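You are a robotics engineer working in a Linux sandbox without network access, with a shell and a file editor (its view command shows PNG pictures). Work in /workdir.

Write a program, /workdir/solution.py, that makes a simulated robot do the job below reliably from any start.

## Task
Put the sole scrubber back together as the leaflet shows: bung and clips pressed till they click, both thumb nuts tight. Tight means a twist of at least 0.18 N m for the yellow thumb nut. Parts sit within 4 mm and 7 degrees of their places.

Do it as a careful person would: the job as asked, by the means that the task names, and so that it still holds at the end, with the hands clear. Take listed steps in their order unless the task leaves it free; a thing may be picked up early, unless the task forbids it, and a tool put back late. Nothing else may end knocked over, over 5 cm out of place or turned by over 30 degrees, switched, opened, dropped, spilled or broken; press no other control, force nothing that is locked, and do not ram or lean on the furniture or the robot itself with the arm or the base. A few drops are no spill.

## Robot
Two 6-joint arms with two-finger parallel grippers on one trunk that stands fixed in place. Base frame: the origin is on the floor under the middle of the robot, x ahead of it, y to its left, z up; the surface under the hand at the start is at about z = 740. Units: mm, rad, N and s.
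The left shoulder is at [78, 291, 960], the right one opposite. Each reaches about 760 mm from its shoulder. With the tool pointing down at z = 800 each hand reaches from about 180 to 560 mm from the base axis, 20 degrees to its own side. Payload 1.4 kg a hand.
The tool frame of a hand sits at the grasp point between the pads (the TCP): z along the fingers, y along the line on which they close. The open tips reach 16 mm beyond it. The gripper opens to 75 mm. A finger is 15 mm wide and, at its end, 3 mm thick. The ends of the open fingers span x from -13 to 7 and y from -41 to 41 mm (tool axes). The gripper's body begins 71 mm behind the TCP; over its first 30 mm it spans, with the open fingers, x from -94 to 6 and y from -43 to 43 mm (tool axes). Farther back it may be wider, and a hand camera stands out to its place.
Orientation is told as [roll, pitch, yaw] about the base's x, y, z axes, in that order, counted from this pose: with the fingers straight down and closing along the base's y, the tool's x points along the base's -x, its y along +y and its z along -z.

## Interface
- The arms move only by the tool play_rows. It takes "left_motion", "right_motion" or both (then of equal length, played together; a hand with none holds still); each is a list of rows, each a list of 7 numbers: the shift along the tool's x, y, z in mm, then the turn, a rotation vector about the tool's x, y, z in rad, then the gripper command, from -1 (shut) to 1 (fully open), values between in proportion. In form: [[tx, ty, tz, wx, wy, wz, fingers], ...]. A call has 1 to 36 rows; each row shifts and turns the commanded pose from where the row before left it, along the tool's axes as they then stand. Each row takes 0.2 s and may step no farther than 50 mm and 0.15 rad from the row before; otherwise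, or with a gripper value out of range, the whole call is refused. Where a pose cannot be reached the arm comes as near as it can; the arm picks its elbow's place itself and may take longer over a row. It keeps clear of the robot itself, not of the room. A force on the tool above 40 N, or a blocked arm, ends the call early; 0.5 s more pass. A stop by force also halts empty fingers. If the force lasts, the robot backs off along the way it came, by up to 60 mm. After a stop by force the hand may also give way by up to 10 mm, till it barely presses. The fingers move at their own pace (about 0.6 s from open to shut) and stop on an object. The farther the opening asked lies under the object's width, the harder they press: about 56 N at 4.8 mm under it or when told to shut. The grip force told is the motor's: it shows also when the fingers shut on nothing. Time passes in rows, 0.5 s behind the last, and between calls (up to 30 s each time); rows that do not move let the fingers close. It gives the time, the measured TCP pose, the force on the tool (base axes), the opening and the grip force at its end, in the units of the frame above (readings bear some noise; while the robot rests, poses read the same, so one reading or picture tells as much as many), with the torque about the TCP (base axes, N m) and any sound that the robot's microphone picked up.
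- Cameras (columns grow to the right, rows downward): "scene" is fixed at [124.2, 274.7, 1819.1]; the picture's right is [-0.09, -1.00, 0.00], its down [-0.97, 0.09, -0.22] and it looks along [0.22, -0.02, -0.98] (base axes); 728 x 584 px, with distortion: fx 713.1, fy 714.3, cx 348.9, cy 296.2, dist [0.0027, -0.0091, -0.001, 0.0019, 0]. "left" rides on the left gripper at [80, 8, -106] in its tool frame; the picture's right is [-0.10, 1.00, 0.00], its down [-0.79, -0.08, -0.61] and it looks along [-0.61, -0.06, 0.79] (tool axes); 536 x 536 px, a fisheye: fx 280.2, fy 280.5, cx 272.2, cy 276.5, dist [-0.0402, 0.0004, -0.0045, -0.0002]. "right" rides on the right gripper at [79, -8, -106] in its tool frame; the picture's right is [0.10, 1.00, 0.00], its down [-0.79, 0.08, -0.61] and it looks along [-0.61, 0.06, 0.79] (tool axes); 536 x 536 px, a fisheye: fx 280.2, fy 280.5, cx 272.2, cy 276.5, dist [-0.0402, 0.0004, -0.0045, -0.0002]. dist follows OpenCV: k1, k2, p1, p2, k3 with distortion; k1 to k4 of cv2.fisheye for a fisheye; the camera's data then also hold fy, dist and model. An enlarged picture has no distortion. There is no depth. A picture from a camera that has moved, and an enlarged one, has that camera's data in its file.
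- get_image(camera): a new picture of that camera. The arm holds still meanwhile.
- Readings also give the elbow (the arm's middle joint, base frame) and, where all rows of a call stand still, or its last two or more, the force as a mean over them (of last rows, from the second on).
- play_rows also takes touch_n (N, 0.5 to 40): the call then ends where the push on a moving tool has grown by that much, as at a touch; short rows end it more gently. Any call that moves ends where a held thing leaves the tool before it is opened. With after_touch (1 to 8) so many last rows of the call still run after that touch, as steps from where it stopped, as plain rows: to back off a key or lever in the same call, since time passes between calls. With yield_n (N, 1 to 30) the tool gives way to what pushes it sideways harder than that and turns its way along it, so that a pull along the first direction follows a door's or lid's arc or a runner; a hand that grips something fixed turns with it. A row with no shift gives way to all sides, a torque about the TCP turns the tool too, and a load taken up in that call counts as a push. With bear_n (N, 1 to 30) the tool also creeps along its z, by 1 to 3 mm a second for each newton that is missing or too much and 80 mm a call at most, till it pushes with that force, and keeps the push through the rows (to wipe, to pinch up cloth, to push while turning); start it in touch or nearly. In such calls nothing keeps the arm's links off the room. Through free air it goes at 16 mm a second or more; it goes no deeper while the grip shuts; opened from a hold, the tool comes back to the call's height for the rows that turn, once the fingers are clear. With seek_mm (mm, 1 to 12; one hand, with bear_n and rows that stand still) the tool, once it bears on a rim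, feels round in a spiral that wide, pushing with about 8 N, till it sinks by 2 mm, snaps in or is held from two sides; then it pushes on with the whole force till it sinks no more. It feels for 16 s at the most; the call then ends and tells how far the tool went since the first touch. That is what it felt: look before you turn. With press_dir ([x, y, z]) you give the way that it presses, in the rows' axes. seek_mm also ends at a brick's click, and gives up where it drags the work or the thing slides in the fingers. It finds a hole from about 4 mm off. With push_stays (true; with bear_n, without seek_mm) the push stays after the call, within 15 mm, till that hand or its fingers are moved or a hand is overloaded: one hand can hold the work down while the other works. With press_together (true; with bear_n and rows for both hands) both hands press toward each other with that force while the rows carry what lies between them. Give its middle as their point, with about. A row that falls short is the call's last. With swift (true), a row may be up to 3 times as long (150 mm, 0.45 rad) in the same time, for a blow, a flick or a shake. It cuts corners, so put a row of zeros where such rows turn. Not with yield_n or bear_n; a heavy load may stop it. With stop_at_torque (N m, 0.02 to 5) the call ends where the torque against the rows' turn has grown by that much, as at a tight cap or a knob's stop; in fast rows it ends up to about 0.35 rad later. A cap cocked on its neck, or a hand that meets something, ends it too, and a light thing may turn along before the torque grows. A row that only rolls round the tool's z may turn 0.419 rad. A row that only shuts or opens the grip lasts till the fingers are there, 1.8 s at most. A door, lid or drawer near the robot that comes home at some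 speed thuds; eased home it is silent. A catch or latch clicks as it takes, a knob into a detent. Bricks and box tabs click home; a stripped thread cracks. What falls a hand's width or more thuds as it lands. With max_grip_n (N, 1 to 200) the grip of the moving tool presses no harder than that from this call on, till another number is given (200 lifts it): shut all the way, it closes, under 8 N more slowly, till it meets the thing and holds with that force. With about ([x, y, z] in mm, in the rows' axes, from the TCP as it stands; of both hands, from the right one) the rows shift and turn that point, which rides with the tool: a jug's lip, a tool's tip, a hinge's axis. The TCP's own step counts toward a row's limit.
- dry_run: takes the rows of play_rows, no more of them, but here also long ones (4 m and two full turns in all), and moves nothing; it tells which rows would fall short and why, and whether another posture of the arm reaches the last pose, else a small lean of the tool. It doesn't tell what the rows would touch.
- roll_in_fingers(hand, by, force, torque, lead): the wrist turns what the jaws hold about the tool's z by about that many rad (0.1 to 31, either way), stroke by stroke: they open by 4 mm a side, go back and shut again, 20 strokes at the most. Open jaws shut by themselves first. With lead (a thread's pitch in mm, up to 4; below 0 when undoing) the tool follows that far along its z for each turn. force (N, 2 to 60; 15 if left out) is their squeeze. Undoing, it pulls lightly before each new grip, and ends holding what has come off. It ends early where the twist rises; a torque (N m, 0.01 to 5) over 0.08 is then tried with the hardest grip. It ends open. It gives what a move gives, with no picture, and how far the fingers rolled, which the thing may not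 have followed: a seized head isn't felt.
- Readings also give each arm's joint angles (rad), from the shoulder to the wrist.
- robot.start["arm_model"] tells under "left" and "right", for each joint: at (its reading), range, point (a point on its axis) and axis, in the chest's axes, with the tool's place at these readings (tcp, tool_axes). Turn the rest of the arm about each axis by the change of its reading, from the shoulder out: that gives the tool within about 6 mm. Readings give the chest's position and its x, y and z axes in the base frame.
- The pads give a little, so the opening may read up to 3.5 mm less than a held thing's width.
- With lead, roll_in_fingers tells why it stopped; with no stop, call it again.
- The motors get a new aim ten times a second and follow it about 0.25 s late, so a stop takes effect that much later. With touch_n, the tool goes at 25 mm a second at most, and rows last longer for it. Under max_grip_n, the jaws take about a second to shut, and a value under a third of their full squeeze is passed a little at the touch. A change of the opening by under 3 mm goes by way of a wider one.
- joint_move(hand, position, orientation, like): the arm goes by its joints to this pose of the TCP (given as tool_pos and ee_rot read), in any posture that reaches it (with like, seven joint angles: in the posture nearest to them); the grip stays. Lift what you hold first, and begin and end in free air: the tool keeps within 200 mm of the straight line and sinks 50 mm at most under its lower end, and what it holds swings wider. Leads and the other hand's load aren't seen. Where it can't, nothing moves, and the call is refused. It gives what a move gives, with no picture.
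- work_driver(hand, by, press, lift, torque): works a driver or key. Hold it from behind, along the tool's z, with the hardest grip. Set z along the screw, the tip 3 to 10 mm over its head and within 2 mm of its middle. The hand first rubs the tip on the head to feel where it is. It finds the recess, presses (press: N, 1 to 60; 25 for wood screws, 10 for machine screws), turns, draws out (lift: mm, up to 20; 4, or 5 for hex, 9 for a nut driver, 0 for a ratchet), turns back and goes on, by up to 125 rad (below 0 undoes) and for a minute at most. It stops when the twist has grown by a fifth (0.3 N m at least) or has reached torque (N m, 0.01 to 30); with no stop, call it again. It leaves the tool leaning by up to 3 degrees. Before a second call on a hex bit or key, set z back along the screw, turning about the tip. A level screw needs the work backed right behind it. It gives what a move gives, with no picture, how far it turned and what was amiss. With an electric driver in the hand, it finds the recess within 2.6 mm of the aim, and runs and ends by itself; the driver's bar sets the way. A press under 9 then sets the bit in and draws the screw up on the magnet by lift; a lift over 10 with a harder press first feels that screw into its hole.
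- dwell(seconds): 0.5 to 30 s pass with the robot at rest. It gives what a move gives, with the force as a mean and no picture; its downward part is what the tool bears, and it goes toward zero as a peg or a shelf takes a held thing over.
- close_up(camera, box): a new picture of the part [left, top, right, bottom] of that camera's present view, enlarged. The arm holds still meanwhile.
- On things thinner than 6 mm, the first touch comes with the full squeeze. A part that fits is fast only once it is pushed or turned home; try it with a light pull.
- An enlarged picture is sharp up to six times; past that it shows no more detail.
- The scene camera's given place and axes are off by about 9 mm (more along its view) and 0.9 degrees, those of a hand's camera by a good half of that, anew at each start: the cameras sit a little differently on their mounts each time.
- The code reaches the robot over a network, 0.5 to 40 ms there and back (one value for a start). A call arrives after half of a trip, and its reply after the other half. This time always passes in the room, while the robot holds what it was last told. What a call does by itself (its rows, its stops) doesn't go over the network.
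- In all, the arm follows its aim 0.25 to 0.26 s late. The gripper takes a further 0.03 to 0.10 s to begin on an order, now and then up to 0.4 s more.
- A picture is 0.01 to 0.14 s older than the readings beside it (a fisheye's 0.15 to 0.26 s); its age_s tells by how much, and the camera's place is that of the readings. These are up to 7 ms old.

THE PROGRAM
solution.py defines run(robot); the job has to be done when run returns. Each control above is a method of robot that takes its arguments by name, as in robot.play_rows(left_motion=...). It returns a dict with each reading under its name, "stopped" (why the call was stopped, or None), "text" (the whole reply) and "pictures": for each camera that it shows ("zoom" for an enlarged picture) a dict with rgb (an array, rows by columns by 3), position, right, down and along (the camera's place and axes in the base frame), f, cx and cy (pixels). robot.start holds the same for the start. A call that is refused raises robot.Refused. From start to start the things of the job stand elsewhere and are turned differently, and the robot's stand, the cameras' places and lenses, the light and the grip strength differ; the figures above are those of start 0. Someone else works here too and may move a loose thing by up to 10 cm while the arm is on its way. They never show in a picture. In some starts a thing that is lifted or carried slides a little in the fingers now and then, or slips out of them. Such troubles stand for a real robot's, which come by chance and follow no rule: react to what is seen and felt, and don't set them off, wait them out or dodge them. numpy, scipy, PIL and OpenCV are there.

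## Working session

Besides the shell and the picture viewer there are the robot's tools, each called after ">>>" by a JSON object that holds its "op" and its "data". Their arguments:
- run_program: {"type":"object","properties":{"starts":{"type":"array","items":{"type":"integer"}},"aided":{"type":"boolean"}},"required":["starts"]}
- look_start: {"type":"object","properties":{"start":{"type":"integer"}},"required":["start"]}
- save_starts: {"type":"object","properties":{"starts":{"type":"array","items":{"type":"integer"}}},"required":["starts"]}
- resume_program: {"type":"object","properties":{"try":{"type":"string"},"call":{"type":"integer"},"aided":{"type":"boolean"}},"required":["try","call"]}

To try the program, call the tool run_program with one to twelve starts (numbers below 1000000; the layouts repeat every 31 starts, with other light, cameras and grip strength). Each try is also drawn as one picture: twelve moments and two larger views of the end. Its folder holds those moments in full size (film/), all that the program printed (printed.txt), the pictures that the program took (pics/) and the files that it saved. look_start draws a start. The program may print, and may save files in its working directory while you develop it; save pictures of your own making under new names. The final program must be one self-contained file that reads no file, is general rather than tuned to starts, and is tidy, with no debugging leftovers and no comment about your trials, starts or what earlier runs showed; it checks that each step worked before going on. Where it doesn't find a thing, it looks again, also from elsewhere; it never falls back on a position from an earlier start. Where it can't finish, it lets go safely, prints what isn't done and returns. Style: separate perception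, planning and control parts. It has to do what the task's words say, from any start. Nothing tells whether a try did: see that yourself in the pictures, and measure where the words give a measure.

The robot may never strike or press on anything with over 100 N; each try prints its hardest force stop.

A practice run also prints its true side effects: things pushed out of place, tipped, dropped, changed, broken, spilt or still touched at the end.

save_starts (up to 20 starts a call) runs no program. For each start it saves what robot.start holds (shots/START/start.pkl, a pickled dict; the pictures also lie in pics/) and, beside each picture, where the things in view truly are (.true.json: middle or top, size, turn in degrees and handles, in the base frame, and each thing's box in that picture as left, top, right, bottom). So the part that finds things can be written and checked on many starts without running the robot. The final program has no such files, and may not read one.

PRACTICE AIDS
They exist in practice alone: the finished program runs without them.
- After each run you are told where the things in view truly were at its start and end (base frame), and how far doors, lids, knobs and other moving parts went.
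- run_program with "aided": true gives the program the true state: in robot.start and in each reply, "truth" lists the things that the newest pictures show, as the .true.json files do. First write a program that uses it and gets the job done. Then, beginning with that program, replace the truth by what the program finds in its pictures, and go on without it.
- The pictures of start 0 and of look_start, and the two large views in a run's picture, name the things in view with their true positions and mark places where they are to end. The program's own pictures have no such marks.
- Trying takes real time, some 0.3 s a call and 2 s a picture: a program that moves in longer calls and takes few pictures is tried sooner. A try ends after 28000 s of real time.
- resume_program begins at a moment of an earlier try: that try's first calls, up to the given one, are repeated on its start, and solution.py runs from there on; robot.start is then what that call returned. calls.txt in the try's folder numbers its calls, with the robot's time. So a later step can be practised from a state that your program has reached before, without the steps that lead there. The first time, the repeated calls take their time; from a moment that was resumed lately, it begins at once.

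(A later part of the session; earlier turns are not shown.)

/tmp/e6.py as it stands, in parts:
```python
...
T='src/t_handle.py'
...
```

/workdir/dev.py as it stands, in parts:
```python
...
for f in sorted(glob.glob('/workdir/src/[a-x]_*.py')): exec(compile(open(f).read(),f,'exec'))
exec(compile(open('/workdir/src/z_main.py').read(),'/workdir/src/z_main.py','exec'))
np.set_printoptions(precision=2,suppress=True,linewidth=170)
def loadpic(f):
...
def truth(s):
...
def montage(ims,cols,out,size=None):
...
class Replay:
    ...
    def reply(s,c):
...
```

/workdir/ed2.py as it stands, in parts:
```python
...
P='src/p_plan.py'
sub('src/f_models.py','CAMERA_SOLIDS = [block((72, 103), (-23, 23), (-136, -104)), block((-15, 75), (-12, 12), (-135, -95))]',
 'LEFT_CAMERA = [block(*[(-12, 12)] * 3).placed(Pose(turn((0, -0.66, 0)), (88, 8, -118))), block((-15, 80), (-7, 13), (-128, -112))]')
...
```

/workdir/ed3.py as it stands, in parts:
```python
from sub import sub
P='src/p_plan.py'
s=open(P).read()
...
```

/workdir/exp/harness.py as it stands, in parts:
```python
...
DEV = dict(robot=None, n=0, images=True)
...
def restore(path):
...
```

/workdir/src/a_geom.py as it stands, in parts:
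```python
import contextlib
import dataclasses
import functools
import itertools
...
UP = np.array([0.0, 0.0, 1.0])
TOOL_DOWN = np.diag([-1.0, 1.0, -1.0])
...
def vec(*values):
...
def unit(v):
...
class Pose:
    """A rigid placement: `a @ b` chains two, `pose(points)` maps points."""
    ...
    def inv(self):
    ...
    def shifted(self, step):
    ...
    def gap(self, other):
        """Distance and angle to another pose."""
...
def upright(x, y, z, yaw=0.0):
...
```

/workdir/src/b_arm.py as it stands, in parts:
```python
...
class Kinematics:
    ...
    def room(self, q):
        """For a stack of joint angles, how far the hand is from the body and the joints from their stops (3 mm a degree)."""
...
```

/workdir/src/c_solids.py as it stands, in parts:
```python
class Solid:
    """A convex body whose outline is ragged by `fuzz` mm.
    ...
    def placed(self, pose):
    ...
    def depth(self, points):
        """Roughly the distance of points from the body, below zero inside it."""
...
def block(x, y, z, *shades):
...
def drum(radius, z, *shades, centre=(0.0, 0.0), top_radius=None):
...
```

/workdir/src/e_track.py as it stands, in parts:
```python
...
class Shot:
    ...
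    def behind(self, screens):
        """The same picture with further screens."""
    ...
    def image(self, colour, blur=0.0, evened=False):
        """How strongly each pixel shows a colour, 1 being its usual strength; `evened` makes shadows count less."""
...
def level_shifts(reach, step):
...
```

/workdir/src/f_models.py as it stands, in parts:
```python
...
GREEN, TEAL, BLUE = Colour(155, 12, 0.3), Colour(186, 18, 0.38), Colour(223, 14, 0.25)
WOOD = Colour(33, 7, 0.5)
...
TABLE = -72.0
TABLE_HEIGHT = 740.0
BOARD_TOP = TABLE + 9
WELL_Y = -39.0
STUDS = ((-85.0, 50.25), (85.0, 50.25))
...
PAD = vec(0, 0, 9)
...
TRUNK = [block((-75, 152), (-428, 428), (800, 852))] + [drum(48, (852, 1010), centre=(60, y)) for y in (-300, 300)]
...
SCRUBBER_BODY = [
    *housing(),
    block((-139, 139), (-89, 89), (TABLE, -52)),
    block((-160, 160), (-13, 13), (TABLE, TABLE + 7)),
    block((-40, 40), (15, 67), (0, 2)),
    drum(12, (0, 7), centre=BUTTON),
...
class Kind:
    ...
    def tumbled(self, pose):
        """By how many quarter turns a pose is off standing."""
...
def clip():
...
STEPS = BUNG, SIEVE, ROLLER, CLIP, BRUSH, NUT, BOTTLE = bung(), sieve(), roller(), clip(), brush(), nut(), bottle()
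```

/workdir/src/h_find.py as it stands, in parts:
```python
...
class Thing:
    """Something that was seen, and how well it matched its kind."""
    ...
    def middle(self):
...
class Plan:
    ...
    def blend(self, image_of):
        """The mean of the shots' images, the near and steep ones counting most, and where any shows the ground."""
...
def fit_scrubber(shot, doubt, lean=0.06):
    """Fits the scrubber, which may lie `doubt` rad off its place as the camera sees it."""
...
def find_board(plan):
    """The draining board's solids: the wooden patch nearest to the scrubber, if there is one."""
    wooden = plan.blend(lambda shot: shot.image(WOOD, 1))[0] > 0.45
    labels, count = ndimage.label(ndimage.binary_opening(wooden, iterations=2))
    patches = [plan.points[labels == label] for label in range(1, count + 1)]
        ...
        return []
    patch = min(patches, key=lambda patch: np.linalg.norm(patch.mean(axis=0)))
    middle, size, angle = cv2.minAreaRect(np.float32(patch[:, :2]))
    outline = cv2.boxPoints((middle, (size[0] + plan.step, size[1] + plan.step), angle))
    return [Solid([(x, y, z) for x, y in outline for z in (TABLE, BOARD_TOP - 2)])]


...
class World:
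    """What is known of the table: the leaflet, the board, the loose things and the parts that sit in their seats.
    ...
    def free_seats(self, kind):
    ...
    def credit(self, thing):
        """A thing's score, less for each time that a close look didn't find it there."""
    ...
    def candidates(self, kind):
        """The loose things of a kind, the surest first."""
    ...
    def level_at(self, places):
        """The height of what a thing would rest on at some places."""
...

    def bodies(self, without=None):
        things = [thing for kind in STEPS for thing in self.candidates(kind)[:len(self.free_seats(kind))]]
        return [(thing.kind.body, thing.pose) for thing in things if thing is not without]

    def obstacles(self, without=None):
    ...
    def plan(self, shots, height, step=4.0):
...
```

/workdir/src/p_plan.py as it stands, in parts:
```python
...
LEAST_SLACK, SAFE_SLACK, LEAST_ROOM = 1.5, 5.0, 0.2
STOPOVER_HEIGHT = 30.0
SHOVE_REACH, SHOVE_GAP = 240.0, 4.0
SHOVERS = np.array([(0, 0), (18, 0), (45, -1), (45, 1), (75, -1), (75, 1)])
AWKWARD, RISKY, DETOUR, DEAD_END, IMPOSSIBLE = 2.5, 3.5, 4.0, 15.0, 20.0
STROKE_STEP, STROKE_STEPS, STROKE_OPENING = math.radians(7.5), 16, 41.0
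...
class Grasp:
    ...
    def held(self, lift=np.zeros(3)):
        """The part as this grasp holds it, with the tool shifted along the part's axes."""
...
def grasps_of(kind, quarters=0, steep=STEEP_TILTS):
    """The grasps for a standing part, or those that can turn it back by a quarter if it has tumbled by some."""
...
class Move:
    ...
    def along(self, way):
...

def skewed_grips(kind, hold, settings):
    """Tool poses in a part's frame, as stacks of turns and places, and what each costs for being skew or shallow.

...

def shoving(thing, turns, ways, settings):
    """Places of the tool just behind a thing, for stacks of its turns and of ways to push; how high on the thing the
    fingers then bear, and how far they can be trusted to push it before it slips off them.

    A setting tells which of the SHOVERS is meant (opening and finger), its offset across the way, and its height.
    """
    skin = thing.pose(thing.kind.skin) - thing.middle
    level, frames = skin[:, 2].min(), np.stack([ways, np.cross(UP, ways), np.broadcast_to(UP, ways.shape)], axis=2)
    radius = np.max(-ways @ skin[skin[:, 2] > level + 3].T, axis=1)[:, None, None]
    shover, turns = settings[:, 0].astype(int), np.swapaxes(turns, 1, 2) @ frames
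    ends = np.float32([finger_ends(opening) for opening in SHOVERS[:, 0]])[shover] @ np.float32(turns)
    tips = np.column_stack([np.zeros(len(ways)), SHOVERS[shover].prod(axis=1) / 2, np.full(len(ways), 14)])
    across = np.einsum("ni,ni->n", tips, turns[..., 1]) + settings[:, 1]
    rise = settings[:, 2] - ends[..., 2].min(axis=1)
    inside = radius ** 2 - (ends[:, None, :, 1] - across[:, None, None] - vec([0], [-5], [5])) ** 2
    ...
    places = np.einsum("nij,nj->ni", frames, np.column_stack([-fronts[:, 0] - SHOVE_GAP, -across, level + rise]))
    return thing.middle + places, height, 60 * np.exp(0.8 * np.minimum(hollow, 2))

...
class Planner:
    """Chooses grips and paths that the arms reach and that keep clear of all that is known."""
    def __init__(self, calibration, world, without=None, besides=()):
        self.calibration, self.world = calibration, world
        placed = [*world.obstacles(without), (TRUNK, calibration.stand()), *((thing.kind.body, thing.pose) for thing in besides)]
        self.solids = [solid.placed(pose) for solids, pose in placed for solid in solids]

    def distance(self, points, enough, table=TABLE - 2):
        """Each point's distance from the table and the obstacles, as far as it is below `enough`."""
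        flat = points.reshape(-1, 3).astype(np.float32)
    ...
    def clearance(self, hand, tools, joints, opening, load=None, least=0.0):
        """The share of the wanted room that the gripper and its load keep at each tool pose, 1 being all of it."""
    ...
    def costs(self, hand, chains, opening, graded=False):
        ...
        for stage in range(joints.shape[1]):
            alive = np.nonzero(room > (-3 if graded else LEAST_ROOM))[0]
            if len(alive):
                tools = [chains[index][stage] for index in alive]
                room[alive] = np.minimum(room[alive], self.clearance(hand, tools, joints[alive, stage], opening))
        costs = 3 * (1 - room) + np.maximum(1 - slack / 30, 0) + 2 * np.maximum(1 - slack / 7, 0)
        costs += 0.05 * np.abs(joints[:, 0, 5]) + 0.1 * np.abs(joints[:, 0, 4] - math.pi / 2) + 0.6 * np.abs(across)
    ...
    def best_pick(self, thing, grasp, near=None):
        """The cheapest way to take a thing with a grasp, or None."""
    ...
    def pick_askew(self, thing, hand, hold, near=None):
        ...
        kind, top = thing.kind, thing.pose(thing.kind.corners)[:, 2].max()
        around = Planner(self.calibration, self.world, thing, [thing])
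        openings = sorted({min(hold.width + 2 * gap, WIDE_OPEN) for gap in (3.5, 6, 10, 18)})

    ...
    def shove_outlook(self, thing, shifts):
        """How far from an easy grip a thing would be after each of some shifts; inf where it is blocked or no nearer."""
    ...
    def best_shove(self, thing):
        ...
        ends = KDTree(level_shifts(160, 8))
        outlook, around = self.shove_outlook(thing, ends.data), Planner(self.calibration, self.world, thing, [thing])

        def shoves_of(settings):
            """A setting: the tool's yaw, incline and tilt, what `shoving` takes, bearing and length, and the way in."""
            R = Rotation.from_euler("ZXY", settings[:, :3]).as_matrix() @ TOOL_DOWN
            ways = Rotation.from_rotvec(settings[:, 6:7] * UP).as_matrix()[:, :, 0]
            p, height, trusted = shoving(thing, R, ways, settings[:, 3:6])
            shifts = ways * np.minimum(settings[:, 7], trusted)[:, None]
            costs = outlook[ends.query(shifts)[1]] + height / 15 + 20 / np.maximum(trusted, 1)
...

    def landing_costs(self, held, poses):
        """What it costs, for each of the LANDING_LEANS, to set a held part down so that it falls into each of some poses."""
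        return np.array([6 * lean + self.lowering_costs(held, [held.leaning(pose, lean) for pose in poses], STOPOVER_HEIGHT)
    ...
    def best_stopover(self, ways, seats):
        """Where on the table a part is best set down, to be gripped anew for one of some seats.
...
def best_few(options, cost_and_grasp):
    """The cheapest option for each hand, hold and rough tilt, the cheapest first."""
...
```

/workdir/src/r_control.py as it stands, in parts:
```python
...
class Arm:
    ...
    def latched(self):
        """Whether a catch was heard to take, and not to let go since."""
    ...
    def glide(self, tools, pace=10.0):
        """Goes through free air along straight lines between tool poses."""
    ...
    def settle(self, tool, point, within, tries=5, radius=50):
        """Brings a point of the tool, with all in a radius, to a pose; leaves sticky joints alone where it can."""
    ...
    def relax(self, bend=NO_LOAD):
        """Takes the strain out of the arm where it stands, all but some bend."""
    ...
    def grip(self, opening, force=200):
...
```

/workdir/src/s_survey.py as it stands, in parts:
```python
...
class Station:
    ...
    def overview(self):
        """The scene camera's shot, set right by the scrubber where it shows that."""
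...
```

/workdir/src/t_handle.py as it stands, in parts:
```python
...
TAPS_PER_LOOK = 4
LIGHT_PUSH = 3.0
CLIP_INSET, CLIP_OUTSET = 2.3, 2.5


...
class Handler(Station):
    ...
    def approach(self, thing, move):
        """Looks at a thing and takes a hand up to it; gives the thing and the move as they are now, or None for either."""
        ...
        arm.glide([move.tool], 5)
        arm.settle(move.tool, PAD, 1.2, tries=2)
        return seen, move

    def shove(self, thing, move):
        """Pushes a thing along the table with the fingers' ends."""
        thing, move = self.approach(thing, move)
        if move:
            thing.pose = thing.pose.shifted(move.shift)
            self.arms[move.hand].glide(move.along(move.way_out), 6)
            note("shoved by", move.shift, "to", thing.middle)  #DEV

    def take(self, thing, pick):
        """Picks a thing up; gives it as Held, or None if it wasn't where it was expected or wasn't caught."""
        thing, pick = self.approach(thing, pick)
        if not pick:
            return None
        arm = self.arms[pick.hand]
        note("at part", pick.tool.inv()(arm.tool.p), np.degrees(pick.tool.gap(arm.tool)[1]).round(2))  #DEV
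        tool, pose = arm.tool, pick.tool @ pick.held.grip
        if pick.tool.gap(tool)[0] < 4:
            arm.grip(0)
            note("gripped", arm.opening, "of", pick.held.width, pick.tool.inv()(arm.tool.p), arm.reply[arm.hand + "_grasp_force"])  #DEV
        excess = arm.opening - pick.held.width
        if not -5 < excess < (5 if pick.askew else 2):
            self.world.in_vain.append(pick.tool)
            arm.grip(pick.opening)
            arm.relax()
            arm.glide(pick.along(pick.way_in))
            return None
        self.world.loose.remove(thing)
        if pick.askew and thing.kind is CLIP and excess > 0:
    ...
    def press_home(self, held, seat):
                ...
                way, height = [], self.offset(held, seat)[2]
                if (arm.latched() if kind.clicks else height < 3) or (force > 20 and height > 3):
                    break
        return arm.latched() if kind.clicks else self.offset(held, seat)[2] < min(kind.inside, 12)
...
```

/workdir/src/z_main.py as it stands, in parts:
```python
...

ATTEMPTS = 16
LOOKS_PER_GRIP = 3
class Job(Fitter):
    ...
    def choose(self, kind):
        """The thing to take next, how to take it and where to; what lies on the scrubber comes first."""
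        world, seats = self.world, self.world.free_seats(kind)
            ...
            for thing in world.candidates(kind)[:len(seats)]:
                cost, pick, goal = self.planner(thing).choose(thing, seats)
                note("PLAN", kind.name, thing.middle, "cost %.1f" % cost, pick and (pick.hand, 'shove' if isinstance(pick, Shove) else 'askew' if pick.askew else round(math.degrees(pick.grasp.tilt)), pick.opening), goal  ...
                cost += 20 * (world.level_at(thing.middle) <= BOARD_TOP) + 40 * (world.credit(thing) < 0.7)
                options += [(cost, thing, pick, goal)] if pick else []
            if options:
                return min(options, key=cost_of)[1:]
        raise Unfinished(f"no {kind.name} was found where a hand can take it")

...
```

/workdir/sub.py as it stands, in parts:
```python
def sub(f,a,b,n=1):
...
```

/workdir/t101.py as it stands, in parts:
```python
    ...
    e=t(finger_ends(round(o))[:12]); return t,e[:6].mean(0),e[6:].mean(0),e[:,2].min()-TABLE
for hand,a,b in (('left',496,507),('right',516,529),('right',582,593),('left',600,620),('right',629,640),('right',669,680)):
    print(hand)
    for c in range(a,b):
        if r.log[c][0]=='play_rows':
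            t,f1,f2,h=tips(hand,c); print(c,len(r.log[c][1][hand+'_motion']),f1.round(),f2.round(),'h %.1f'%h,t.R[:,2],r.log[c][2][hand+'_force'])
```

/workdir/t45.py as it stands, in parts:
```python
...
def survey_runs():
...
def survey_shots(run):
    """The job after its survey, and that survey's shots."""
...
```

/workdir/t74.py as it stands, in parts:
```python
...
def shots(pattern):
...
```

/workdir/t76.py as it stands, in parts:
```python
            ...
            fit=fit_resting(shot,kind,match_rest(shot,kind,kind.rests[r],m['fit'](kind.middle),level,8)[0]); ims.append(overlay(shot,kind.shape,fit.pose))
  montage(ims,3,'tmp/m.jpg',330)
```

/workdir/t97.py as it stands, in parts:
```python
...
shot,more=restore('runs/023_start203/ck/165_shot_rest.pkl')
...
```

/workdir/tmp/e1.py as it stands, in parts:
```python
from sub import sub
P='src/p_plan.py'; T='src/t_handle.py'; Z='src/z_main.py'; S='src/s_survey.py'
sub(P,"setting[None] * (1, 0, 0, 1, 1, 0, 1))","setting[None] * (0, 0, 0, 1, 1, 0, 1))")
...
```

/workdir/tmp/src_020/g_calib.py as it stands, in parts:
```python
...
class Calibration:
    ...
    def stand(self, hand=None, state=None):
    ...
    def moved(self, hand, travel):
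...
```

```bash
cd /workdir && sed -i "s/if r.log\[c\]\[0\]=='play_rows':/if r.log[c][0]=='play_rows' and hand+'_motion' in r.log[c][1]:/; s/(('left',496,507),('right',516,529),('right',582,593),/(('right',646,662),('right',686,702),/" t101.py && python3 t101.py | cut -c1-110; sed -n 174,186p runs/023_start197/notes.txt | cut -c1-200;  sed -n 160,173p runs/023_start197/notes.txt | cut -c1-200
```

```text
right
649 5 [ 23. 199. -24.] [  7. 157. -38.] h 28.2 [-0.75  0.44 -0.49] [-7.7, -3.1, 1.6]
651 2 [ 26. 196. -40.] [ 10. 153. -53.] h 13.4 [-0.75  0.44 -0.5 ] [1.9, 1.2, 0.5]
653 2 [ 25. 197. -28.] [  9. 155. -42.] h 24.5 [-0.75  0.44 -0.49] [0.7, -0.1, -1.2]
655 4 [ 22. 200. -39.] [  6. 158. -53.] h 13.5 [-0.75  0.44 -0.49] [-4.3, -2.3, 0.5]
657 2 [ 23. 200. -39.] [  7. 158. -53.] h 13.4 [-0.76  0.44 -0.48] [4.9, 2.5, -0.9]
659 2 [ 24. 198. -39.] [  8. 155. -52.] h 13.8 [-0.75  0.43 -0.49] [-3.0, -0.7, -0.2]
661 19 [ 56. 200.  -4.] [ 40. 157. -18.] h 48.2 [-0.76  0.44 -0.48] [5.0, 1.1, -0.5]
right
689 5 [ 65. 224. -17.] [ 38. 157. -44.] h 22.4 [-0.67  0.5  -0.55] [0.3, -0.1, 0.6]
691 2 [ 65. 223. -19.] [ 38. 156. -46.] h 20.2 [-0.67  0.5  -0.55] [2.0, -0.3, -0.4]
693 2 [ 64. 223. -19.] [ 37. 155. -46.] h 20.4 [-0.67  0.5  -0.55] [-3.5, -1.6, -0.8]
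695 4 [ 57. 227. -17.] [ 29. 160. -45.] h 21.4 [-0.68  0.51 -0.53] [3.5, 0.9, -0.4]
697 2 [ 63. 225. -24.] [ 34. 159. -52.] h 14.6 [-0.67  0.51 -0.54] [5.7, 3.6, -1.0]
699 2 [ 63. 224. -27.] [ 35. 157. -54.] h 12.4 [-0.67  0.5  -0.55] [-0.7, -0.5, 1.0]
701 19 [108. 229.   8.] [ 80. 162. -19.] h 47.2 [-0.67  0.51 -0.54] [1.0, -0.2, -1.1]
left
604 31 [-15. 159. -18.] [-32. 217.  31.] h 50.7 [ 0.31  0.66 -0.69] [2.1, -2.4, 0.6]
607 5 [-15. 161. -46.] [-31. 219.   3.] h 23.1 [ 0.31  0.66 -0.69] [-1.1, 0.5, 1.6]
609 2 [-17. 162. -44.] [-33. 220.   5.] h 24.9 [ 0.3   0.66 -0.69] [-7.3, 3.3, 0.9]
611 2 [-18. 164. -42.] [-35. 222.   6.] h 26.4 [ 0.31  0.66 -0.68] [-2.8, 1.2, 0.2]
613 4 [-17. 164. -55.] [-33. 222.  -6.] h 14.2 [ 0.31  0.66 -0.68] [-3.6, 1.3, 2.5]
615 2 [-17. 165. -54.] [-33. 222.  -5.] h 14.6 [ 0.31  0.67 -0.68] [-4.9, 1.8, 0.6]
617 2 [-17. 165. -54.] [-34. 222.  -5.] h 14.7 [ 0.31  0.67 -0.68] [-1.8, 1.1, 0.7]
619 14 [  0. 162. -26.] [-17. 220.  23.] h 43.1 [ 0.3   0.66 -0.69] [0.5, -1.5, -1.4]
right
631 5 [ 36. 228. -18.] [  3. 164. -45.] h 21.0 [-0.7   0.56 -0.45] [-9.1, -4.3, 0.8]
633 2 [ 36. 227. -19.] [  3. 162. -46.] h 19.9 [-0.7   0.55 -0.45] [6.0, 0.9, -1.8]
635 2 [ 37. 230.  -8.] [  3. 166. -37.] h 29.7 [-0.7   0.56 -0.44] [4.6, 0.9, -2.1]
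637 4 [ 30. 228. -25.] [ -3. 164. -53.] h 13.4 [-0.7   0.56 -0.45] [-4.2, -1.8, 1.0]
639 14 [ 72. 225.  13.] [ 38. 161. -15.] h 51.0 [-0.7   0.56 -0.44] [3.1, 2.2, -0.8]
right
671 5 [ 54. 222. -21.] [ 29. 153. -48.] h 18.6 [-0.74  0.46 -0.49] [-0.5, -0.5, 0.2]
673 2 [ 56. 225. -16.] [ 31. 157. -43.] h 23.3 [-0.74  0.47 -0.49] [0.5, 0.3, -1.3]
675 4 [ 48. 222. -23.] [ 23. 155. -50.] h 16.1 [-0.74  0.47 -0.48] [1.0, -0.1, 1.2]
677 2 [ 48. 221. -28.] [ 23. 152. -55.] h 11.7 [-0.74  0.46 -0.49] [-1.2, -1.6, 1.4]
679 19 [ 99. 235.  10.] [ 74. 167. -18.] h 48.8 [-0.74  0.47 -0.49] [-0.8, -0.1, -2.2]
[ 363 1408s] TEXT ['stopped in row 4 (right hand): the force on the tool passed its limit at 40 N (the readings are from after the stop); the commanded pose is now the measured one'] {'stops so far': 
[ 369 1417s]   base right share 0.99 amount 270 True [ 0.1  -0.47 -0.24] [ 0.06 -0.63 -0.26] chi 5.4
[ 370 1419s]   done side brush share 0.49 amount 82 [ 0.01 -0.18  0.01] [-0.64  0.25  0.96]
[ 370 1419s] CHECKPOINT step
[ 370 1461s] PLAN side brush [122.9 120.5 -44.5] cost 2.6 ('right', 'askew', 75) [ -10. -162.  -72.]
[ 370 1465s] route right 1 1.0 [0.95 0.95]
[ 373 1487s]   base right share 0.93 amount 93 True [ 1.19  0.59 -0.3 ] [-1.6   2.06  5.58] chi 6.2
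[ 373 1487s] study side brush 0.8 [ 0.   -1.16  0.  ]
[ 374 1493s]   rest side brush share 0.82 amount 151 [-0.01 -0.01 -0.26] [ 0.41  0.09 -0.55]
[ 374 1509s] route right 2 0.97 [0.95 0.95]
[ 377 1524s]   base right share 0.91 amount 85 True [-0.69 -0.6  -0.11] [-1.98 -2.32 -1.24] chi 7.7
[ 389 1533s] at part [ 1.42 -1.05  1.21] 0.14
[ 390 1537s] gripped 55.2 of 55 [-1.85  1.39 -1.46] 58.2
[ 328 1345s] route right 3 1.0 [0.95 0.95]
[ 331 1353s]   base right share 0.98 amount 86 True [-0.38 -0.66  0.  ] [-0.4  -5.79 -2.6 ] chi 10.4
[ 331 1354s] study side brush 0.89 [1.16 3.49 0.  ]
[ 332 1359s]   rest side brush share 0.56 amount 119 [ 0.02 -0.06  1.33] [-1.02  1.5   1.97]
[ 344 1368s] at part [-1.08 -1.8  -0.09] 0.34
[ 345 1369s] gripped 55.4 of 55 [-0.97 -1.88 -0.03] 58.9
[ 349 1375s] route right 2 0.99 [0.95 0.95]
[ 352 1380s]   base right share 0.99 amount 293 True [ 0.42 -0.46 -0.59] [1.41 1.34 1.87] chi 11.4
[ 353 1388s]   held side brush share 0.37 amount 55 [-0.01 -0.02  0.  ] [0.12 0.18 0.44]
[ 353 1388s] CHECKPOINT hover
[ 357 1395s]     settled off [-0.01  0.24 71.36] rot [ 0.07  0.06 -0.25] F [1.9, 0.5, 0.1] M [-0.03, 0.05, 0.03] open 55.4 short [ 0.    0.03 -0.12  0.16 -0.09 -0.23] []
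[ 359 1398s]     entered off [ 0.37 -0.12 55.3 ] rot [-0.31 -0.11 -0.25] F [0.7, -1.2, 2.9] M [-0.02, 0.03, 0.02] open 55.4 short [ 0.02 -0.38  0.36 -0.32 -0.1  -0.21] []
[ 361 1405s]     pressed 3 off [-0.69  2.47 52.02] rot [ 2.97  1.   -0.2 ] F [-10.3, -4.3, 21.6] M [-0.03, 0.12, 0.0] open 55.4 short [-0.02  5.3   2.15 -4.28 -0.37 -0.08] []
[ 363 1408s] STOPPED stopped in row 4 (right hand): the force on the tool passed its limit at 40 N (the readings are from after the stop); the commanded pose is now the measured one
```

```bash
cd /workdir && sed -n 14,75p src/a_geom.py | grep -n "^def \|^class " ; PYTHONPATH=. python3 - <<'E'
from sub import sub
f='src/p_plan.py'
sub(f,'''def skewed_grips(kind, hold, settings):
''','''def in_batches(function):
    """Lets a function work through a long stack of settings, its last argument, a few at a time."""
    @functools.wraps(function)
    def batched(*args):
        batches = np.array_split(args[-1], math.ceil(len(args[-1]) / 1000))
        return [np.concatenate(results) for results in zip(*(function(*args[:-1], batch) for batch in batches))]
    return batched


@in_batches
def skewed_grips(kind, hold, settings):
''')
sub(f,'''def shoving(thing, turns, ways, settings):
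    """Places of the tool just behind a thing, for stacks of its turns and of ways to push; how high on the thing the
    fingers then bear, and how far they can be trusted to push it before it slips off them.

    A setting tells which of the SHOVERS is meant (opening and finger), its offset across the way, and its height.
    """
    skin = thing.pose(thing.kind.skin) - thing.middle
''','''@in_batches
def shoving(thing, settings):
    """Turns and places of the tool just behind a thing, the ways that it pushes, how high on the thing the fingers
    then bear, and how far they can be trusted to push it before it slips off them.

    A setting tells the tool's yaw, incline and tilt, which of the SHOVERS is meant (opening and finger), its offset
    across the way, its height, and the way's bearing.
    """
    R = Rotation.from_euler("ZXY", settings[:, :3]).as_matrix() @ TOOL_DOWN
    ways = Rotation.from_rotvec(settings[:, 6:7] * UP).as_matrix()[:, :, 0]
    skin = thing.pose(thing.kind.skin) - thing.middle
''')
sub(f,'shover, turns = settings[:, 0].astype(int), np.swapaxes(turns, 1, 2) @ frames','shover, turns = settings[:, 3].astype(int), np.swapaxes(R, 1, 2) @ frames')
sub(f,'tips, turns[..., 1]) + settings[:, 1]','tips, turns[..., 1]) + settings[:, 4]')
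sub(f,'rise = settings[:, 2] - ends','rise = settings[:, 5] - ends')
sub(f,'    return thing.middle + places, height, 60','    return R, thing.middle + places, ways, height, 60')
sub(f,'''            """A setting: the tool's yaw, incline and tilt, what `shoving` takes, bearing and length, and the way in."""
            R = Rotation.from_euler("ZXY", settings[:, :3]).as_matrix() @ TOOL_DOWN
            ways = Rotation.from_rotvec(settings[:, 6:7] * UP).as_matrix()[:, :, 0]
            p, height, trusted = shoving(thing, R, ways, settings[:, 3:6])
''','''            """A setting holds what `shoving` takes, then the shove's length and the slant of the way in."""
            R, p, ways, height, trusted = shoving(thing, settings)
''')
sub(f,'''            alive = np.nonzero(room > (-3 if graded else LEAST_ROOM))[0]
            if len(alive):
                tools = [chains[index][stage] for index in alive]
                room[alive] = np.minimum(room[alive], self.clearance(hand, tools, joints[alive, stage], opening))
''','''            alive = np.nonzero(room > (-3 if graded else LEAST_ROOM))[0]
            for batch in (alive[first:first + 64] for first in range(0, len(alive), 64)):
                tools = [chains[index][stage] for index in batch]
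                room[batch] = np.minimum(room[batch], self.clearance(hand, tools, joints[batch, stage], opening))
''')
f='src/h_find.py'
sub(f,'''    """The draining board's solids: the wooden patch nearest to the scrubber, if there is one."""
    wooden = plan.blend(lambda shot: shot.image(WOOD, 1))[0] > 0.45
''','''    """The draining board's solids: the wooden patch nearest to the scrubber, made whole where the roller hides it."""
    wooden, blue = (plan.blend(lambda shot: shot.image(colour, 1))[0] > 0.45 for colour in (WOOD, BLUE))
''')
sub(f,'''    middle, size, angle = cv2.minAreaRect(np.float32(patch[:, :2]))
    outline = cv2.boxPoints((middle, (size[0] + plan.step, size[1] + plan.step), angle))
    return [Solid([(x, y, z) for x, y in outline for z in (TABLE, BOARD_TOP - 2)])]
''','''    middle, _, angle = cv2.minAreaRect(np.float32(patch[:, :2]))
    frame = upright(*middle, 0, math.radians(angle))
    signs, weights = frame.inv()(plan.points[wooden | blue]), np.where(wooden, 1, 0.5)[wooden | blue]

    def cover(shift):
        return weights[np.abs(signs - shift)[:, :2].max(axis=1) < BOARD_SIZE / 2].sum() - 0.5 * np.linalg.norm(shift)

    board = block(*[(-BOARD_SIZE / 2, BOARD_SIZE / 2)] * 2, (TABLE, BOARD_TOP - 2))
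    return [board.placed(frame @ upright(*max(level_shifts(40, 2), key=cover)))]
''')
sub('src/f_models.py','BOARD_TOP = TABLE + 9\n','BOARD_TOP, BOARD_SIZE = TABLE + 9, 148.0\n')
E
python3 t97.py | tail -8; sed -n 1,40p t45.py
```

```text
12:def vec(*values):
16:def unit(v):
20:def wrap(angle, period=2 * math.pi):
24:def turn(rotvec):
28:def turn_z(angle):
33:def rotvec_of(R):
37:class Pose:
96.812
4.4671998463578175 18.58510136604309 131.272 left 44 8 [-176.59   58.89  -39.2 ] [[ 0.97  0.22 -0.14]
 [ 0.25 -0.59  0.77]
 [ 0.08 -0.78 -0.62]] [array([-6.53, -8.82,  4.86]), array([-32.64, -44.11,  24.28])]
3.120154814401404 44 [-182.6    58.19  -38.53] [[ 0.96  0.21 -0.18]
 [ 0.27 -0.57  0.78]
 [ 0.06 -0.8  -0.6 ]] [array([-3.19, -9.81,  6.12]), array([-15.96, -49.07,  30.61])] [11.91]
4.9559248780507374 24.53181529045105 151.704 <class 'dev.Pick'>
# survey detections vs truth
from dev import *
NAMES={'red drain bung':BUNG,'steel sieve':SIEVE,'blue roller brush':ROLLER,'orange axle clip':CLIP,'black side brush':BRUSH,'yellow thumb nut':NUT,'green soap bottle':BOTTLE}
def job_of(run,name='survey'):
    DEV['robot']=None
    return restore(sorted(glob.glob(f'/workdir/runs/{run}/ck/*_{name}.pkl'))[0])[0]
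def survey_runs():
    return {int(r.split('start')[1])%31:os.path.basename(r) for r in sorted(glob.glob('/workdir/runs/01[456]_start*')) if glob.glob(r+'/ck/*_survey.pkl')}
def survey_shots(run):
    """The job after its survey, and that survey's shots."""
    st=job_of(run); r=Replay(run); cal=st.calibration; shots=[]; last=r.start; scene=None
    for hand in HANDS:
        p=r.start['pictures'][hand]; shots.append(cal.shot(Capture(hand,cal.arms[hand].joints_of(read_pose(last,hand)),75,p,white_of(p['rgb']))))
    for c in sorted(r.log):
        n,kw,rep=r.log[c]
        if n=='play_rows': last=rep
        elif n=='get_image':
            p=r.reply(c)['pictures'][kw['camera']]; hand=kw['camera']
            if hand=='scene': scene=p; break
            shots.append(cal.shot(Capture(hand,cal.arms[hand].joints_of(read_pose(last,hand)),75,p,white_of(p['rgb']))))
    shot=st.eyes.overview(scene); fit=fit_scrubber(shot,0.025,0.01)
    if fit.share>0.5: shot.view.pose=fit.pose.inv()@shot.view.pose
    return st,[shot]+shots
if __name__=='__main__':
  for s,run in sorted(survey_runs().items()):
    if len(sys.argv)>1 and str(s) not in sys.argv[1:]: continue
    st=job_of(run); S=st.calibration.stand(); line=f'{s:2d} base {st.calibration.state[:2].round()} {math.degrees(st.calibration.state[3]):.0f} '
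    for k in STEPS:
        T=[S(vec(*t['centre'])) for t in truth(s) if NAMES.get(t['name']) is k]
        for i,c in enumerate(st.world.candidates(k)):
            d=min([np.linalg.norm((c.middle-p)[:2]) for p in T],default=999)
            if d>9 or i>=len(k.seats) or c.score<0.72 or c.pose.lean>0.1: line+=f'| {k.name} #{i} {c.middle.round()} d{d:.0f} s{c.score:.2f} lean{math.degrees(c.pose.lean):.0f} (nT {len(T)})'
        if len(st.world.candidates(k))<len(k.seats): line+=f'| LACKS {k.name}'
    print(line, '' if st.world.board else 'NO BOARD', 'NO LEAFLET' if len(st.world.backdrop[0][0])>1 else '')
```

```bash
cd /workdir && cat > t103.py <<'E'
from t45 import *
def note(*a): pass
def check(s,st,shots):
    S=st.calibration.stand(); T=[S(vec(*t['centre'])) for t in truth(s) if 'board' in t['name']]
    Ro=[S(vec(*t['centre'])) for t in truth(s) if 'roller' in t['name']]
    line=f'{s:2d} '
    for sh in (shots,shots[:1]):
        w=World(); w.leaflet=st.world.leaflet if hasattr(st.world,'leaflet') else []
        w.board=find_board(w.plan([x.behind([(SCRUBBER_BODY,Pose())]) for x in sh],BOARD_TOP-TABLE))
        line+=f'| {(w.board[0].middle-T[0])[:2].round() if w.board and T else None} {w.level_at(Ro[0]) if Ro else None} '
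    print(line,flush=True)
if sys.argv[1]=='0':
    job,rem=restore(sorted(glob.glob('runs/023_start203/ck/*step.pkl'))[0])
    f=sorted(glob.glob('runs/023_start203/pics/*scene.png'))[-1]
    shot=job.eyes.overview(loadpic(f)); fit=fit_scrubber(shot,0.025,0.01); shot.view.pose=fit.pose.inv()@shot.view.pose
    check(17,job,[shot])
for s,run in sorted(survey_runs().items()):
    if s%2==int(sys.argv[1]): check(s,*survey_shots(run))
E
python3 t103.py 0 > tmp/a.txt 2>&1 & python3 t103.py 1 > tmp/b.txt 2>&1; wait; sort -n tmp/a.txt tmp/b.txt
```

```text
 0 | None -63.0 | None -63.0 
 1 | [ -7. -14.] -63.0 | [ -3. -22.] -63.0 
 2 | [-2. -2.] -63.0 | [26. -3.] -63.0 
 3 | [ -2. -11.] -63.0 | [ -4. -18.] -63.0 
 4 | [-6.  6.] -63.0 | [-5.  2.] -63.0 
 5 | [-2.  5.] -63.0 | [ 2. -3.] -63.0 
 6 | [-1. -2.] -63.0 | [ -1. -10.] -63.0 
 7 | None -63.0 | None -63.0 
 8 | [-0.  8.] -63.0 | [-4.  4.] -63.0 
 9 | [1. 3.] -63.0 | [-2.  1.] -63.0 
10 | [8. 4.] -63.0 | [-4. -5.] -63.0 
11 | [-16.  -5.] -63.0 | [-14. -13.] -63.0 
12 | [ -7. -23.] -63.0 | [ -6. -24.] -63.0 
13 | [ -7. -16.] -63.0 | None -72.0 
14 | [-3. -7.] -63.0 | [ -3. -13.] -63.0 
15 | None -72.0 | None -72.0 
16 | None -63.0 | None -63.0 
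17 | None -63.0 | None -63.0 
18 | [-6. -8.] -63.0 | [ -6. -12.] -63.0 
19 | [-15.  -2.] -63.0 | [-7. -6.] -63.0 
20 | [ 4. -0.] -63.0 | [3. 1.] -63.0 
21 | [ -0. -12.] -63.0 | [ -2. -13.] -63.0 
22 | None -63.0 | None -63.0 
23 | [9. 1.] -63.0 | [ 36. -21.] -63.0 
24 | [3. 2.] -63.0 | [ 3. -6.] -63.0 
25 | [ 3. -1.] -63.0 | [3. 3.] -63.0 
26 | None -63.0 | None -63.0 
27 | [4. 7.] -63.0 | [4. 3.] -63.0 
28 | None -63.0 | None -63.0 
29 | None -63.0 | None -63.0 
30 | [5. 4.] -63.0 | [ 1. -4.] -63.0 
```

```bash
cd /workdir && PYTHONPATH=. python3 - <<'E'
from sub import sub
f='src/h_find.py'
sub(f,'''    frame = upright(*middle, 0, math.radians(angle))
    signs, weights = frame.inv()(plan.points[wooden | blue]), np.where(wooden, 1, 0.5)[wooden | blue]

    def cover(shift):
        return weights[np.abs(signs - shift)[:, :2].max(axis=1) < BOARD_SIZE / 2].sum() - 0.5 * np.linalg.norm(shift)

    board = block(*[(-BOARD_SIZE / 2, BOARD_SIZE / 2)] * 2, (TABLE, BOARD_TOP - 2))
    return [board.placed(frame @ upright(*max(level_shifts(40, 2), key=cover)))]
''','''    frame = upright(*middle, 0, math.radians(angle))
    wood, bristles = (frame.inv()(points)[:, :2] for points in (patch, plan.points[ndimage.binary_opening(blue, iterations=2)]))
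    within = np.all((bristles < wood.min(axis=0) + BOARD_SIZE) & (bristles > wood.max(axis=0) - BOARD_SIZE), axis=1)
    whole = np.vstack([wood, bristles[within]])
    spans = np.column_stack([whole.min(axis=0), whole.max(axis=0)]) + (-plan.step / 2, plan.step / 2)
    return [block(*spans, (TABLE, BOARD_TOP - 2)).placed(frame)]
''')
sub('src/f_models.py','TABLE + 9, 148.0','TABLE + 9, 144.0')
sub('t103.py',"""{w.level_at(Ro[0]) if Ro else None} '""","""{w.level_at(Ro[0]) if Ro else None} {np.ptp(w.board[0].corners,axis=0)[:2].round() if w.board else ''} room {-w.board[0].depth(Ro[0][None]*(1,1,0)+UP*(TABLE+3))[0] if 0 else min(d for d in range(1,80) if d==79 or (w.level_at(Ro[0]+d*vec([1,0,0],[-1,0,0],[0,1,0],[0,-1,0]))<-70).any()) if Ro else 0} '""")
E
python3 t103.py 0 > tmp/a.txt 2>&1 & python3 t103.py 1 > tmp/b.txt 2>&1; wait; sort -n tmp/a.txt tmp/b.txt
```

```text
 0 | None -63.0 [180. 171.] room 53 | None -63.0 [179. 166.] room 48 
 1 | [ -5. -16.] -63.0 [152. 144.] room 22 | [ -3. -16.] -63.0 [148. 136.] room 18 
 2 | [-3. -1.] -63.0 [179. 175.] room 41 | [ 29. -15.] -63.0 [119. 127.] room 2 
 3 | [ -2. -12.] -63.0 [162. 157.] room 29 | [ -2. -16.] -63.0 [152. 144.] room 23 
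 4 | [-5.  5.] -63.0 [170. 164.] room 47 | [-5.  3.] -63.0 [170. 159.] room 41 
 5 | [0. 3.] -63.0 [152. 144.] room 42 | [0. 1.] -63.0 [152. 140.] room 38 
 6 | [-1. -4.] -63.0 [148. 144.] room 35 | [ 1. -6.] -63.0 [152. 140.] room 31 
 7 | None -63.0 [161. 157.] room 48 | None -63.0 [152. 144.] room 45 
 8 | [ 2. 26.] -63.0 [152.  96.] room 9 | [-2.  4.] -63.0 [152. 140.] room 53 
 9 | [1. 0.] -63.0 [169. 163.] room 48 | [ 0. -4.] -63.0 [160. 153.] room 45 
10 | [6. 2.] -63.0 [166. 159.] room 43 | [-4. -7.] -63.0 [156. 144.] room 33 
11 | [-16.  -6.] -63.0 [172. 166.] room 34 | [-14.  -9.] -63.0 [168. 158.] room 28 
12 | [ -7. -23.] -63.0 [182. 174.] room 21 | [ -6. -25.] -63.0 [182. 167.] room 15 
13 | [ -8. -12.] -63.0 [176. 168.] room 29 | None -72.0  room 1 
14 | [-4. -8.] -63.0 [182. 177.] room 33 | [ -3. -12.] -63.0 [180. 168.] room 23 
15 | None -72.0 [152. 140.] room 1 | None -72.0 [152. 140.] room 1 
16 | None -63.0 [169. 163.] room 44 | None -63.0 [170. 160.] room 42 
17 | None -63.0 [164. 152.] room 36 | None -63.0 [164. 152.] room 36 
18 | [ -4. -10.] -63.0 [152. 144.] room 29 | [ -4. -10.] -63.0 [152. 144.] room 29 
19 | [-17.  -6.] -63.0 [152. 148.] room 36 | [-9. -6.] -63.0 [152. 148.] room 36 
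20 | [ 4. -2.] -63.0 [173. 168.] room 40 | [ 3. -1.] -63.0 [172. 166.] room 41 
21 | [-2. -9.] -63.0 [174. 167.] room 31 | [ -2. -12.] -63.0 [173. 161.] room 25 
22 | None -63.0 [152. 144.] room 42 | None -63.0 [156. 144.] room 42 
23 | [ 9. -1.] -63.0 [165. 161.] room 40 | [ 38. -25.] -63.0 [154. 154.] room 14 
24 | [3. 0.] -63.0 [148. 144.] room 40 | [ 3. -2.] -63.0 [148. 140.] room 36 
25 | [ 1. -3.] -63.0 [152. 144.] room 36 | [1. 1.] -63.0 [152. 144.] room 40 
26 | None -63.0 [160. 153.] room 40 | None -63.0 [152. 144.] room 38 
27 | [4. 5.] -63.0 [176. 169.] room 48 | [4. 3.] -63.0 [176. 167.] room 46 
28 | None -63.0 [186. 182.] room 37 | None -63.0 [182. 172.] room 29 
29 | None -63.0 [171. 163.] room 44 | None -63.0 [170. 154.] room 37 
30 | [3. 2.] -63.0 [152. 144.] room 41 | [ 1. -6.] -63.0 [156. 144.] room 33 
```

```bash
cd /workdir && grep -h -A8 "shoved" runs/023_start{197,187,206,199,208,193}/notes.txt | grep "shoved\|study\|PLAN" | cut -c1-150; PYTHONPATH=. python3 - <<'E'
from sub import sub
f='src/h_find.py'
sub(f,'''    wooden, blue = (plan.blend(lambda shot: shot.image(colour, 1))[0] > 0.45 for colour in (WOOD, BLUE))
''','''    wooden, blue = (plan.blend(lambda shot: shot.image(colour, 1))[0] > least for colour, least in ((WOOD, 0.45), (BLUE, 0.25)))
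''')
sub(f,'''    def bodies(self, without=None):
        things = [thing for kind in STEPS for thing in self.candidates(kind)[:len(self.free_seats(kind))]]
        return [(thing.kind.body, thing.pose) for thing in things if thing is not without]
''','''    def parts(self):
        """The loose things that are taken for the parts still needed."""
        return [thing for kind in STEPS for thing in self.candidates(kind)[:len(self.free_seats(kind))]]

    def bodies(self, without=None):
        return [(thing.kind.body, thing.pose) for thing in self.parts() if thing is not without]

    def rid_of(self, thing):
        """The world as it would be with a loose thing gone."""
        world = copy.copy(self)
        world.loose = [other for other in self.loose if other is not thing]
        return world
''')
sub('src/a_geom.py','import contextlib\n','import contextlib\nimport copy\n')
f='src/p_plan.py'
sub(f,'''        placed = [*world.obstacles(without), (TRUNK, calibration.stand()), *((thing.kind.body, thing.pose) for thing in besides)]
''','''        placed = [*world.obstacles(without), (TRUNK, calibration.stand()), *besides]
''')
sub(f,'''        around = Planner(self.calibration, self.world, thing, [thing])
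        openings''','''        around = self.around(thing)
        openings''')
sub(f,'''self.shove_outlook(thing, ends.data), Planner(self.calibration, self.world, thing, [thing])''','''self.shove_outlook(thing, ends.data), self.around(thing)''')
sub(f,'''    def distance(self, points, enough, table=TABLE - 2):
''','''    def around(self, thing):
        """A planner that also keeps clear of the thing that is to be moved."""
        return Planner(self.calibration, self.world, thing, [(thing.kind.body, thing.pose)])

    def distance(self, points, enough, table=TABLE - 2):
''')
sub(f,'''    def landing_costs(self, held, poses):
''','''    def clearing(self, thing, seats, cost):
        """A neighbour whose going would make a thing much cheaper to take, with its Pick and its new place; or None."""
        room = [drum(ELBOW_ROOM, (TABLE, TABLE + 8))], upright(*thing.middle[:2], 0)
        for other in self.world.parts():
            if other is thing or np.linalg.norm(other.middle - thing.middle) > ELBOW_ROOM:
                continue
            if Planner(self.calibration, self.world.rid_of(other), thing).choose(thing, seats)[0] >= cost - 1:
                continue
            planner, kind = Planner(self.calibration, self.world, other), other.kind
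            picks = filter(None, (planner.best_pick(other, grasp) for grasp in grasps_of(kind, kind.tumbled(other.pose))))
            picks = best_few(picks, lambda pick: (pick.cost, pick.grasp))
            if picks:
                planner = Planner(self.calibration, self.world, other, [room])
                _, index, pose = planner.best_stopover([(pick.cost, pick.held) for pick in picks], self.world.free_seats(kind))
                if pose:
                    return other, picks[index], pose
        return None

    def landing_costs(self, held, poses):
''')
sub(f,'''SHOVE_REACH, SHOVE_GAP = 240.0, 4.0
''','''ELBOW_ROOM = 130.0
SHOVE_REACH, SHOVE_GAP = 240.0, 4.0
''')
sub(f,'AWKWARD, RISKY, DETOUR, DEAD_END, IMPOSSIBLE = 2.5, 3.5, 4.0, 15.0, 20.0','AWKWARD, RISKY, DETOUR, HEMMED_IN, DEAD_END, IMPOSSIBLE = 2.5, 3.5, 4.0, 6.0, 15.0, 20.0')
f='src/z_main.py'
sub(f,'ATTEMPTS = 16','ATTEMPTS = 36')
sub(f,'''                cost += 20 * (world.level_at(thing.middle) <= BOARD_TOP) + 40 * (world.credit(thing) < 0.7)
                options += [(cost, thing, pick, goal)] if pick else []
            if options:
                return min(options, key=cost_of)[1:]
''','''                delay = 20 * (world.level_at(thing.middle) <= BOARD_TOP) + 40 * (world.credit(thing) < 0.7)
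                options.append((cost + delay, cost, thing, move, goal))
            for _, cost, thing, move, goal in sorted(options, key=cost_of):
                clearing = cost > HEMMED_IN and self.planner(thing).clearing(thing, seats, cost)
                clearing and note("CLEARING", clearing[0].kind.name, clearing[1].cost, clearing[2].p)  #DEV
                if clearing or move:
                    return clearing or (thing, move, goal)
''')
sub(f,'''                cost, pick, goal = self.planner(thing).choose(thing, seats)
''','''                cost, move, goal = self.planner(thing).choose(thing, seats)
                pick = move  #DEV
''')
sub(f,'''        """The thing to take next, how to take it and where to; what lies on the scrubber comes first."""''',
'''        """The thing to take next, how and where to: first what lies on the scrubber, or what hems a part in."""''')
f='src/t_handle.py'
sub(f,'''        arm.settle(move.tool, PAD, 1.2, tries=2)
        return seen, move

    def shove(self, thing, move):
        """Pushes a thing along the table with the fingers' ends."""
        thing, move = self.approach(thing, move)
        if move:
            thing.pose = thing.pose.shifted(move.shift)
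''','''        arm.settle(move.tool, PAD, 1.2, tries=2)
        note("at part", move.tool.inv()(arm.tool.p), np.degrees(move.tool.gap(arm.tool)[1]).round(2))  #DEV
        if move.tool.gap(arm.tool)[0] > 4:
            self.back_out(move)
            return seen, None
        return seen, move

    def back_out(self, move):
        """Takes a hand back from a move that came to nothing."""
        arm = self.arms[move.hand]
        self.world.in_vain.append(move.tool)
        arm.grip(move.opening)
        arm.relax()
        arm.glide(move.along(move.way_in))

    def shove(self, thing, move):
        """Pushes a thing along the table with the fingers' ends."""
        thing, move = self.approach(thing, move)
        if move:
            thing.pose = thing.pose.shifted(move.shift - SHOVE_LAG * unit(move.shift))
''')
sub(f,'''        note("at part", pick.tool.inv()(arm.tool.p), np.degrees(pick.tool.gap(arm.tool)[1]).round(2))  #DEV
        tool, pose = arm.tool, pick.tool @ pick.held.grip
        if pick.tool.gap(tool)[0] < 4:
            arm.grip(0)
            note("gripped", arm.opening, "of", pick.held.width, pick.tool.inv()(arm.tool.p), arm.reply[arm.hand + "_grasp_force"])  #DEV
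        excess = arm.opening - pick.held.width
        if not -5 < excess < (5 if pick.askew else 2):
            self.world.in_vain.append(pick.tool)
            arm.grip(pick.opening)
            arm.relax()
            arm.glide(pick.along(pick.way_in))
            return None
''','''        tool, pose = arm.tool, pick.tool @ pick.held.grip
        arm.grip(0)
        note("gripped", arm.opening, "of", pick.held.width, pick.tool.inv()(arm.tool.p), arm.reply[arm.hand + "_grasp_force"])  #DEV
        excess = arm.opening - pick.held.width
        if not -5 < excess < (5 if pick.askew else 2):
            self.back_out(pick)
            return None
''')
sub(f,'LIGHT_PUSH = 3.0\n','LIGHT_PUSH = 3.0\nSHOVE_LAG = 8.0\n')
sub(f,'''                if (arm.latched() if kind.clicks else height < 3) or (force > 20 and height > 3):
''','''                if (arm.latched() if kind.clicks else height < 3) or height > (3 if force > 20 else 25):
''')
E
python3 build.py; python3 chk.py; cat > t104.py <<'E'
from dev import *
import resource,time
class R: calls=0
DEV['robot']=R()
def note(*a): print(*a)
job,rem=restore('runs/023_start201/ck/663_step.pkl')
t=time.time(); th,move,goal=job.choose(NUT); print(th.kind.name,move.hand,goal.p,time.time()-t,resource.getrusage(resource.RUSAGE_SELF).ru_maxrss/1e3)
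job.world.loose.remove(th); job.world.loose.append(Thing(th.kind,goal,0.9))
th,move,goal=job.choose(NUT); print(th.kind.name,move.hand,goal and goal.p,time.time()-t)
E
python3 t104.py & python3 t103.py 0 | head -7; wait
```

```text
unused method P persistent_id
unused method P reducer_override
unused method U persistent_load
undefined []
unused ['BUNG', '__doc__', 'layout_of', 'restore', 'true_of']
long lines 33 373
17 | None -63.0 [164. 153.] room 37 | None -63.0 [164. 153.] room 37 
 0 | None -63.0 [181. 176.] room 58 | None -63.0 [180. 168.] room 50 
 2 | [-3. -1.] -63.0 [179. 175.] room 41 | [26. -3.] -63.0 [123. 151.] room 25 
 4 | [-5.  5.] -63.0 [170. 164.] room 47 | [-5.  3.] -63.0 [170. 159.] room 42 
 6 | [-1. -4.] -63.0 [148. 144.] room 35 | [ 1. -6.] -63.0 [152. 140.] room 31 
 8 | [ 2. 24.] -63.0 [152. 100.] room 13 | [-2.  4.] -63.0 [152. 140.] room 53 
10 | [6. 2.] -63.0 [166. 159.] room 43 | [-4. -7.] -63.0 [156. 144.] room 33 
soap bottle right [230. 138. -72.] 56.36471366882324 162.26
thumb nut right [290.   138.   -71.95] 80.05170702934265Traceback (most recent call last):
  File "/workdir/t103.py", line 18, in <module>
    if s%2==int(sys.argv[1]): check(s,*survey_shots(run))
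                              ~~~~~^^^^^^^^^^^^^^^^^^^^^^
  File "/workdir/t103.py", line 11, in check
    print(line,flush=True)
    ~~~~~^^^^^^^^^^^^^^^^^
BrokenPipeError: [Errno 32] Broken pipe
Exception ignored on flushing sys.stdout:
BrokenPipeError: [Errno 32] Broken pipe
```

```bash
cd /workdir && cat > t105.py <<'E'
from t45 import *
def note(*a): pass
ims=[]
for s in map(int,sys.argv[1:]):
    st,shots=survey_shots(survey_runs()[s]); w=World(); 
    plan=w.plan([x.behind([(SCRUBBER_BODY,Pose())]) for x in shots],BOARD_TOP-TABLE)
    rgb=np.stack([plan.blend(lambda shot: np.float32(shot.view.rgb[...,k]))[0] for k in range(3)],-1)
    wood=plan.blend(lambda shot: shot.image(WOOD,1))[0]
    for im in (rgb,np.repeat(wood[...,None]*200,3,-1)):
        ims.append(cv2.resize(np.uint8(np.clip(im,0,255)).transpose(1,0,2)[::-1,:110],None,fx=3,fy=3))
montage(ims,4,'tmp/m.jpg')
E
python3 t105.py 8 2 23 13
```

```text
(no output)
```

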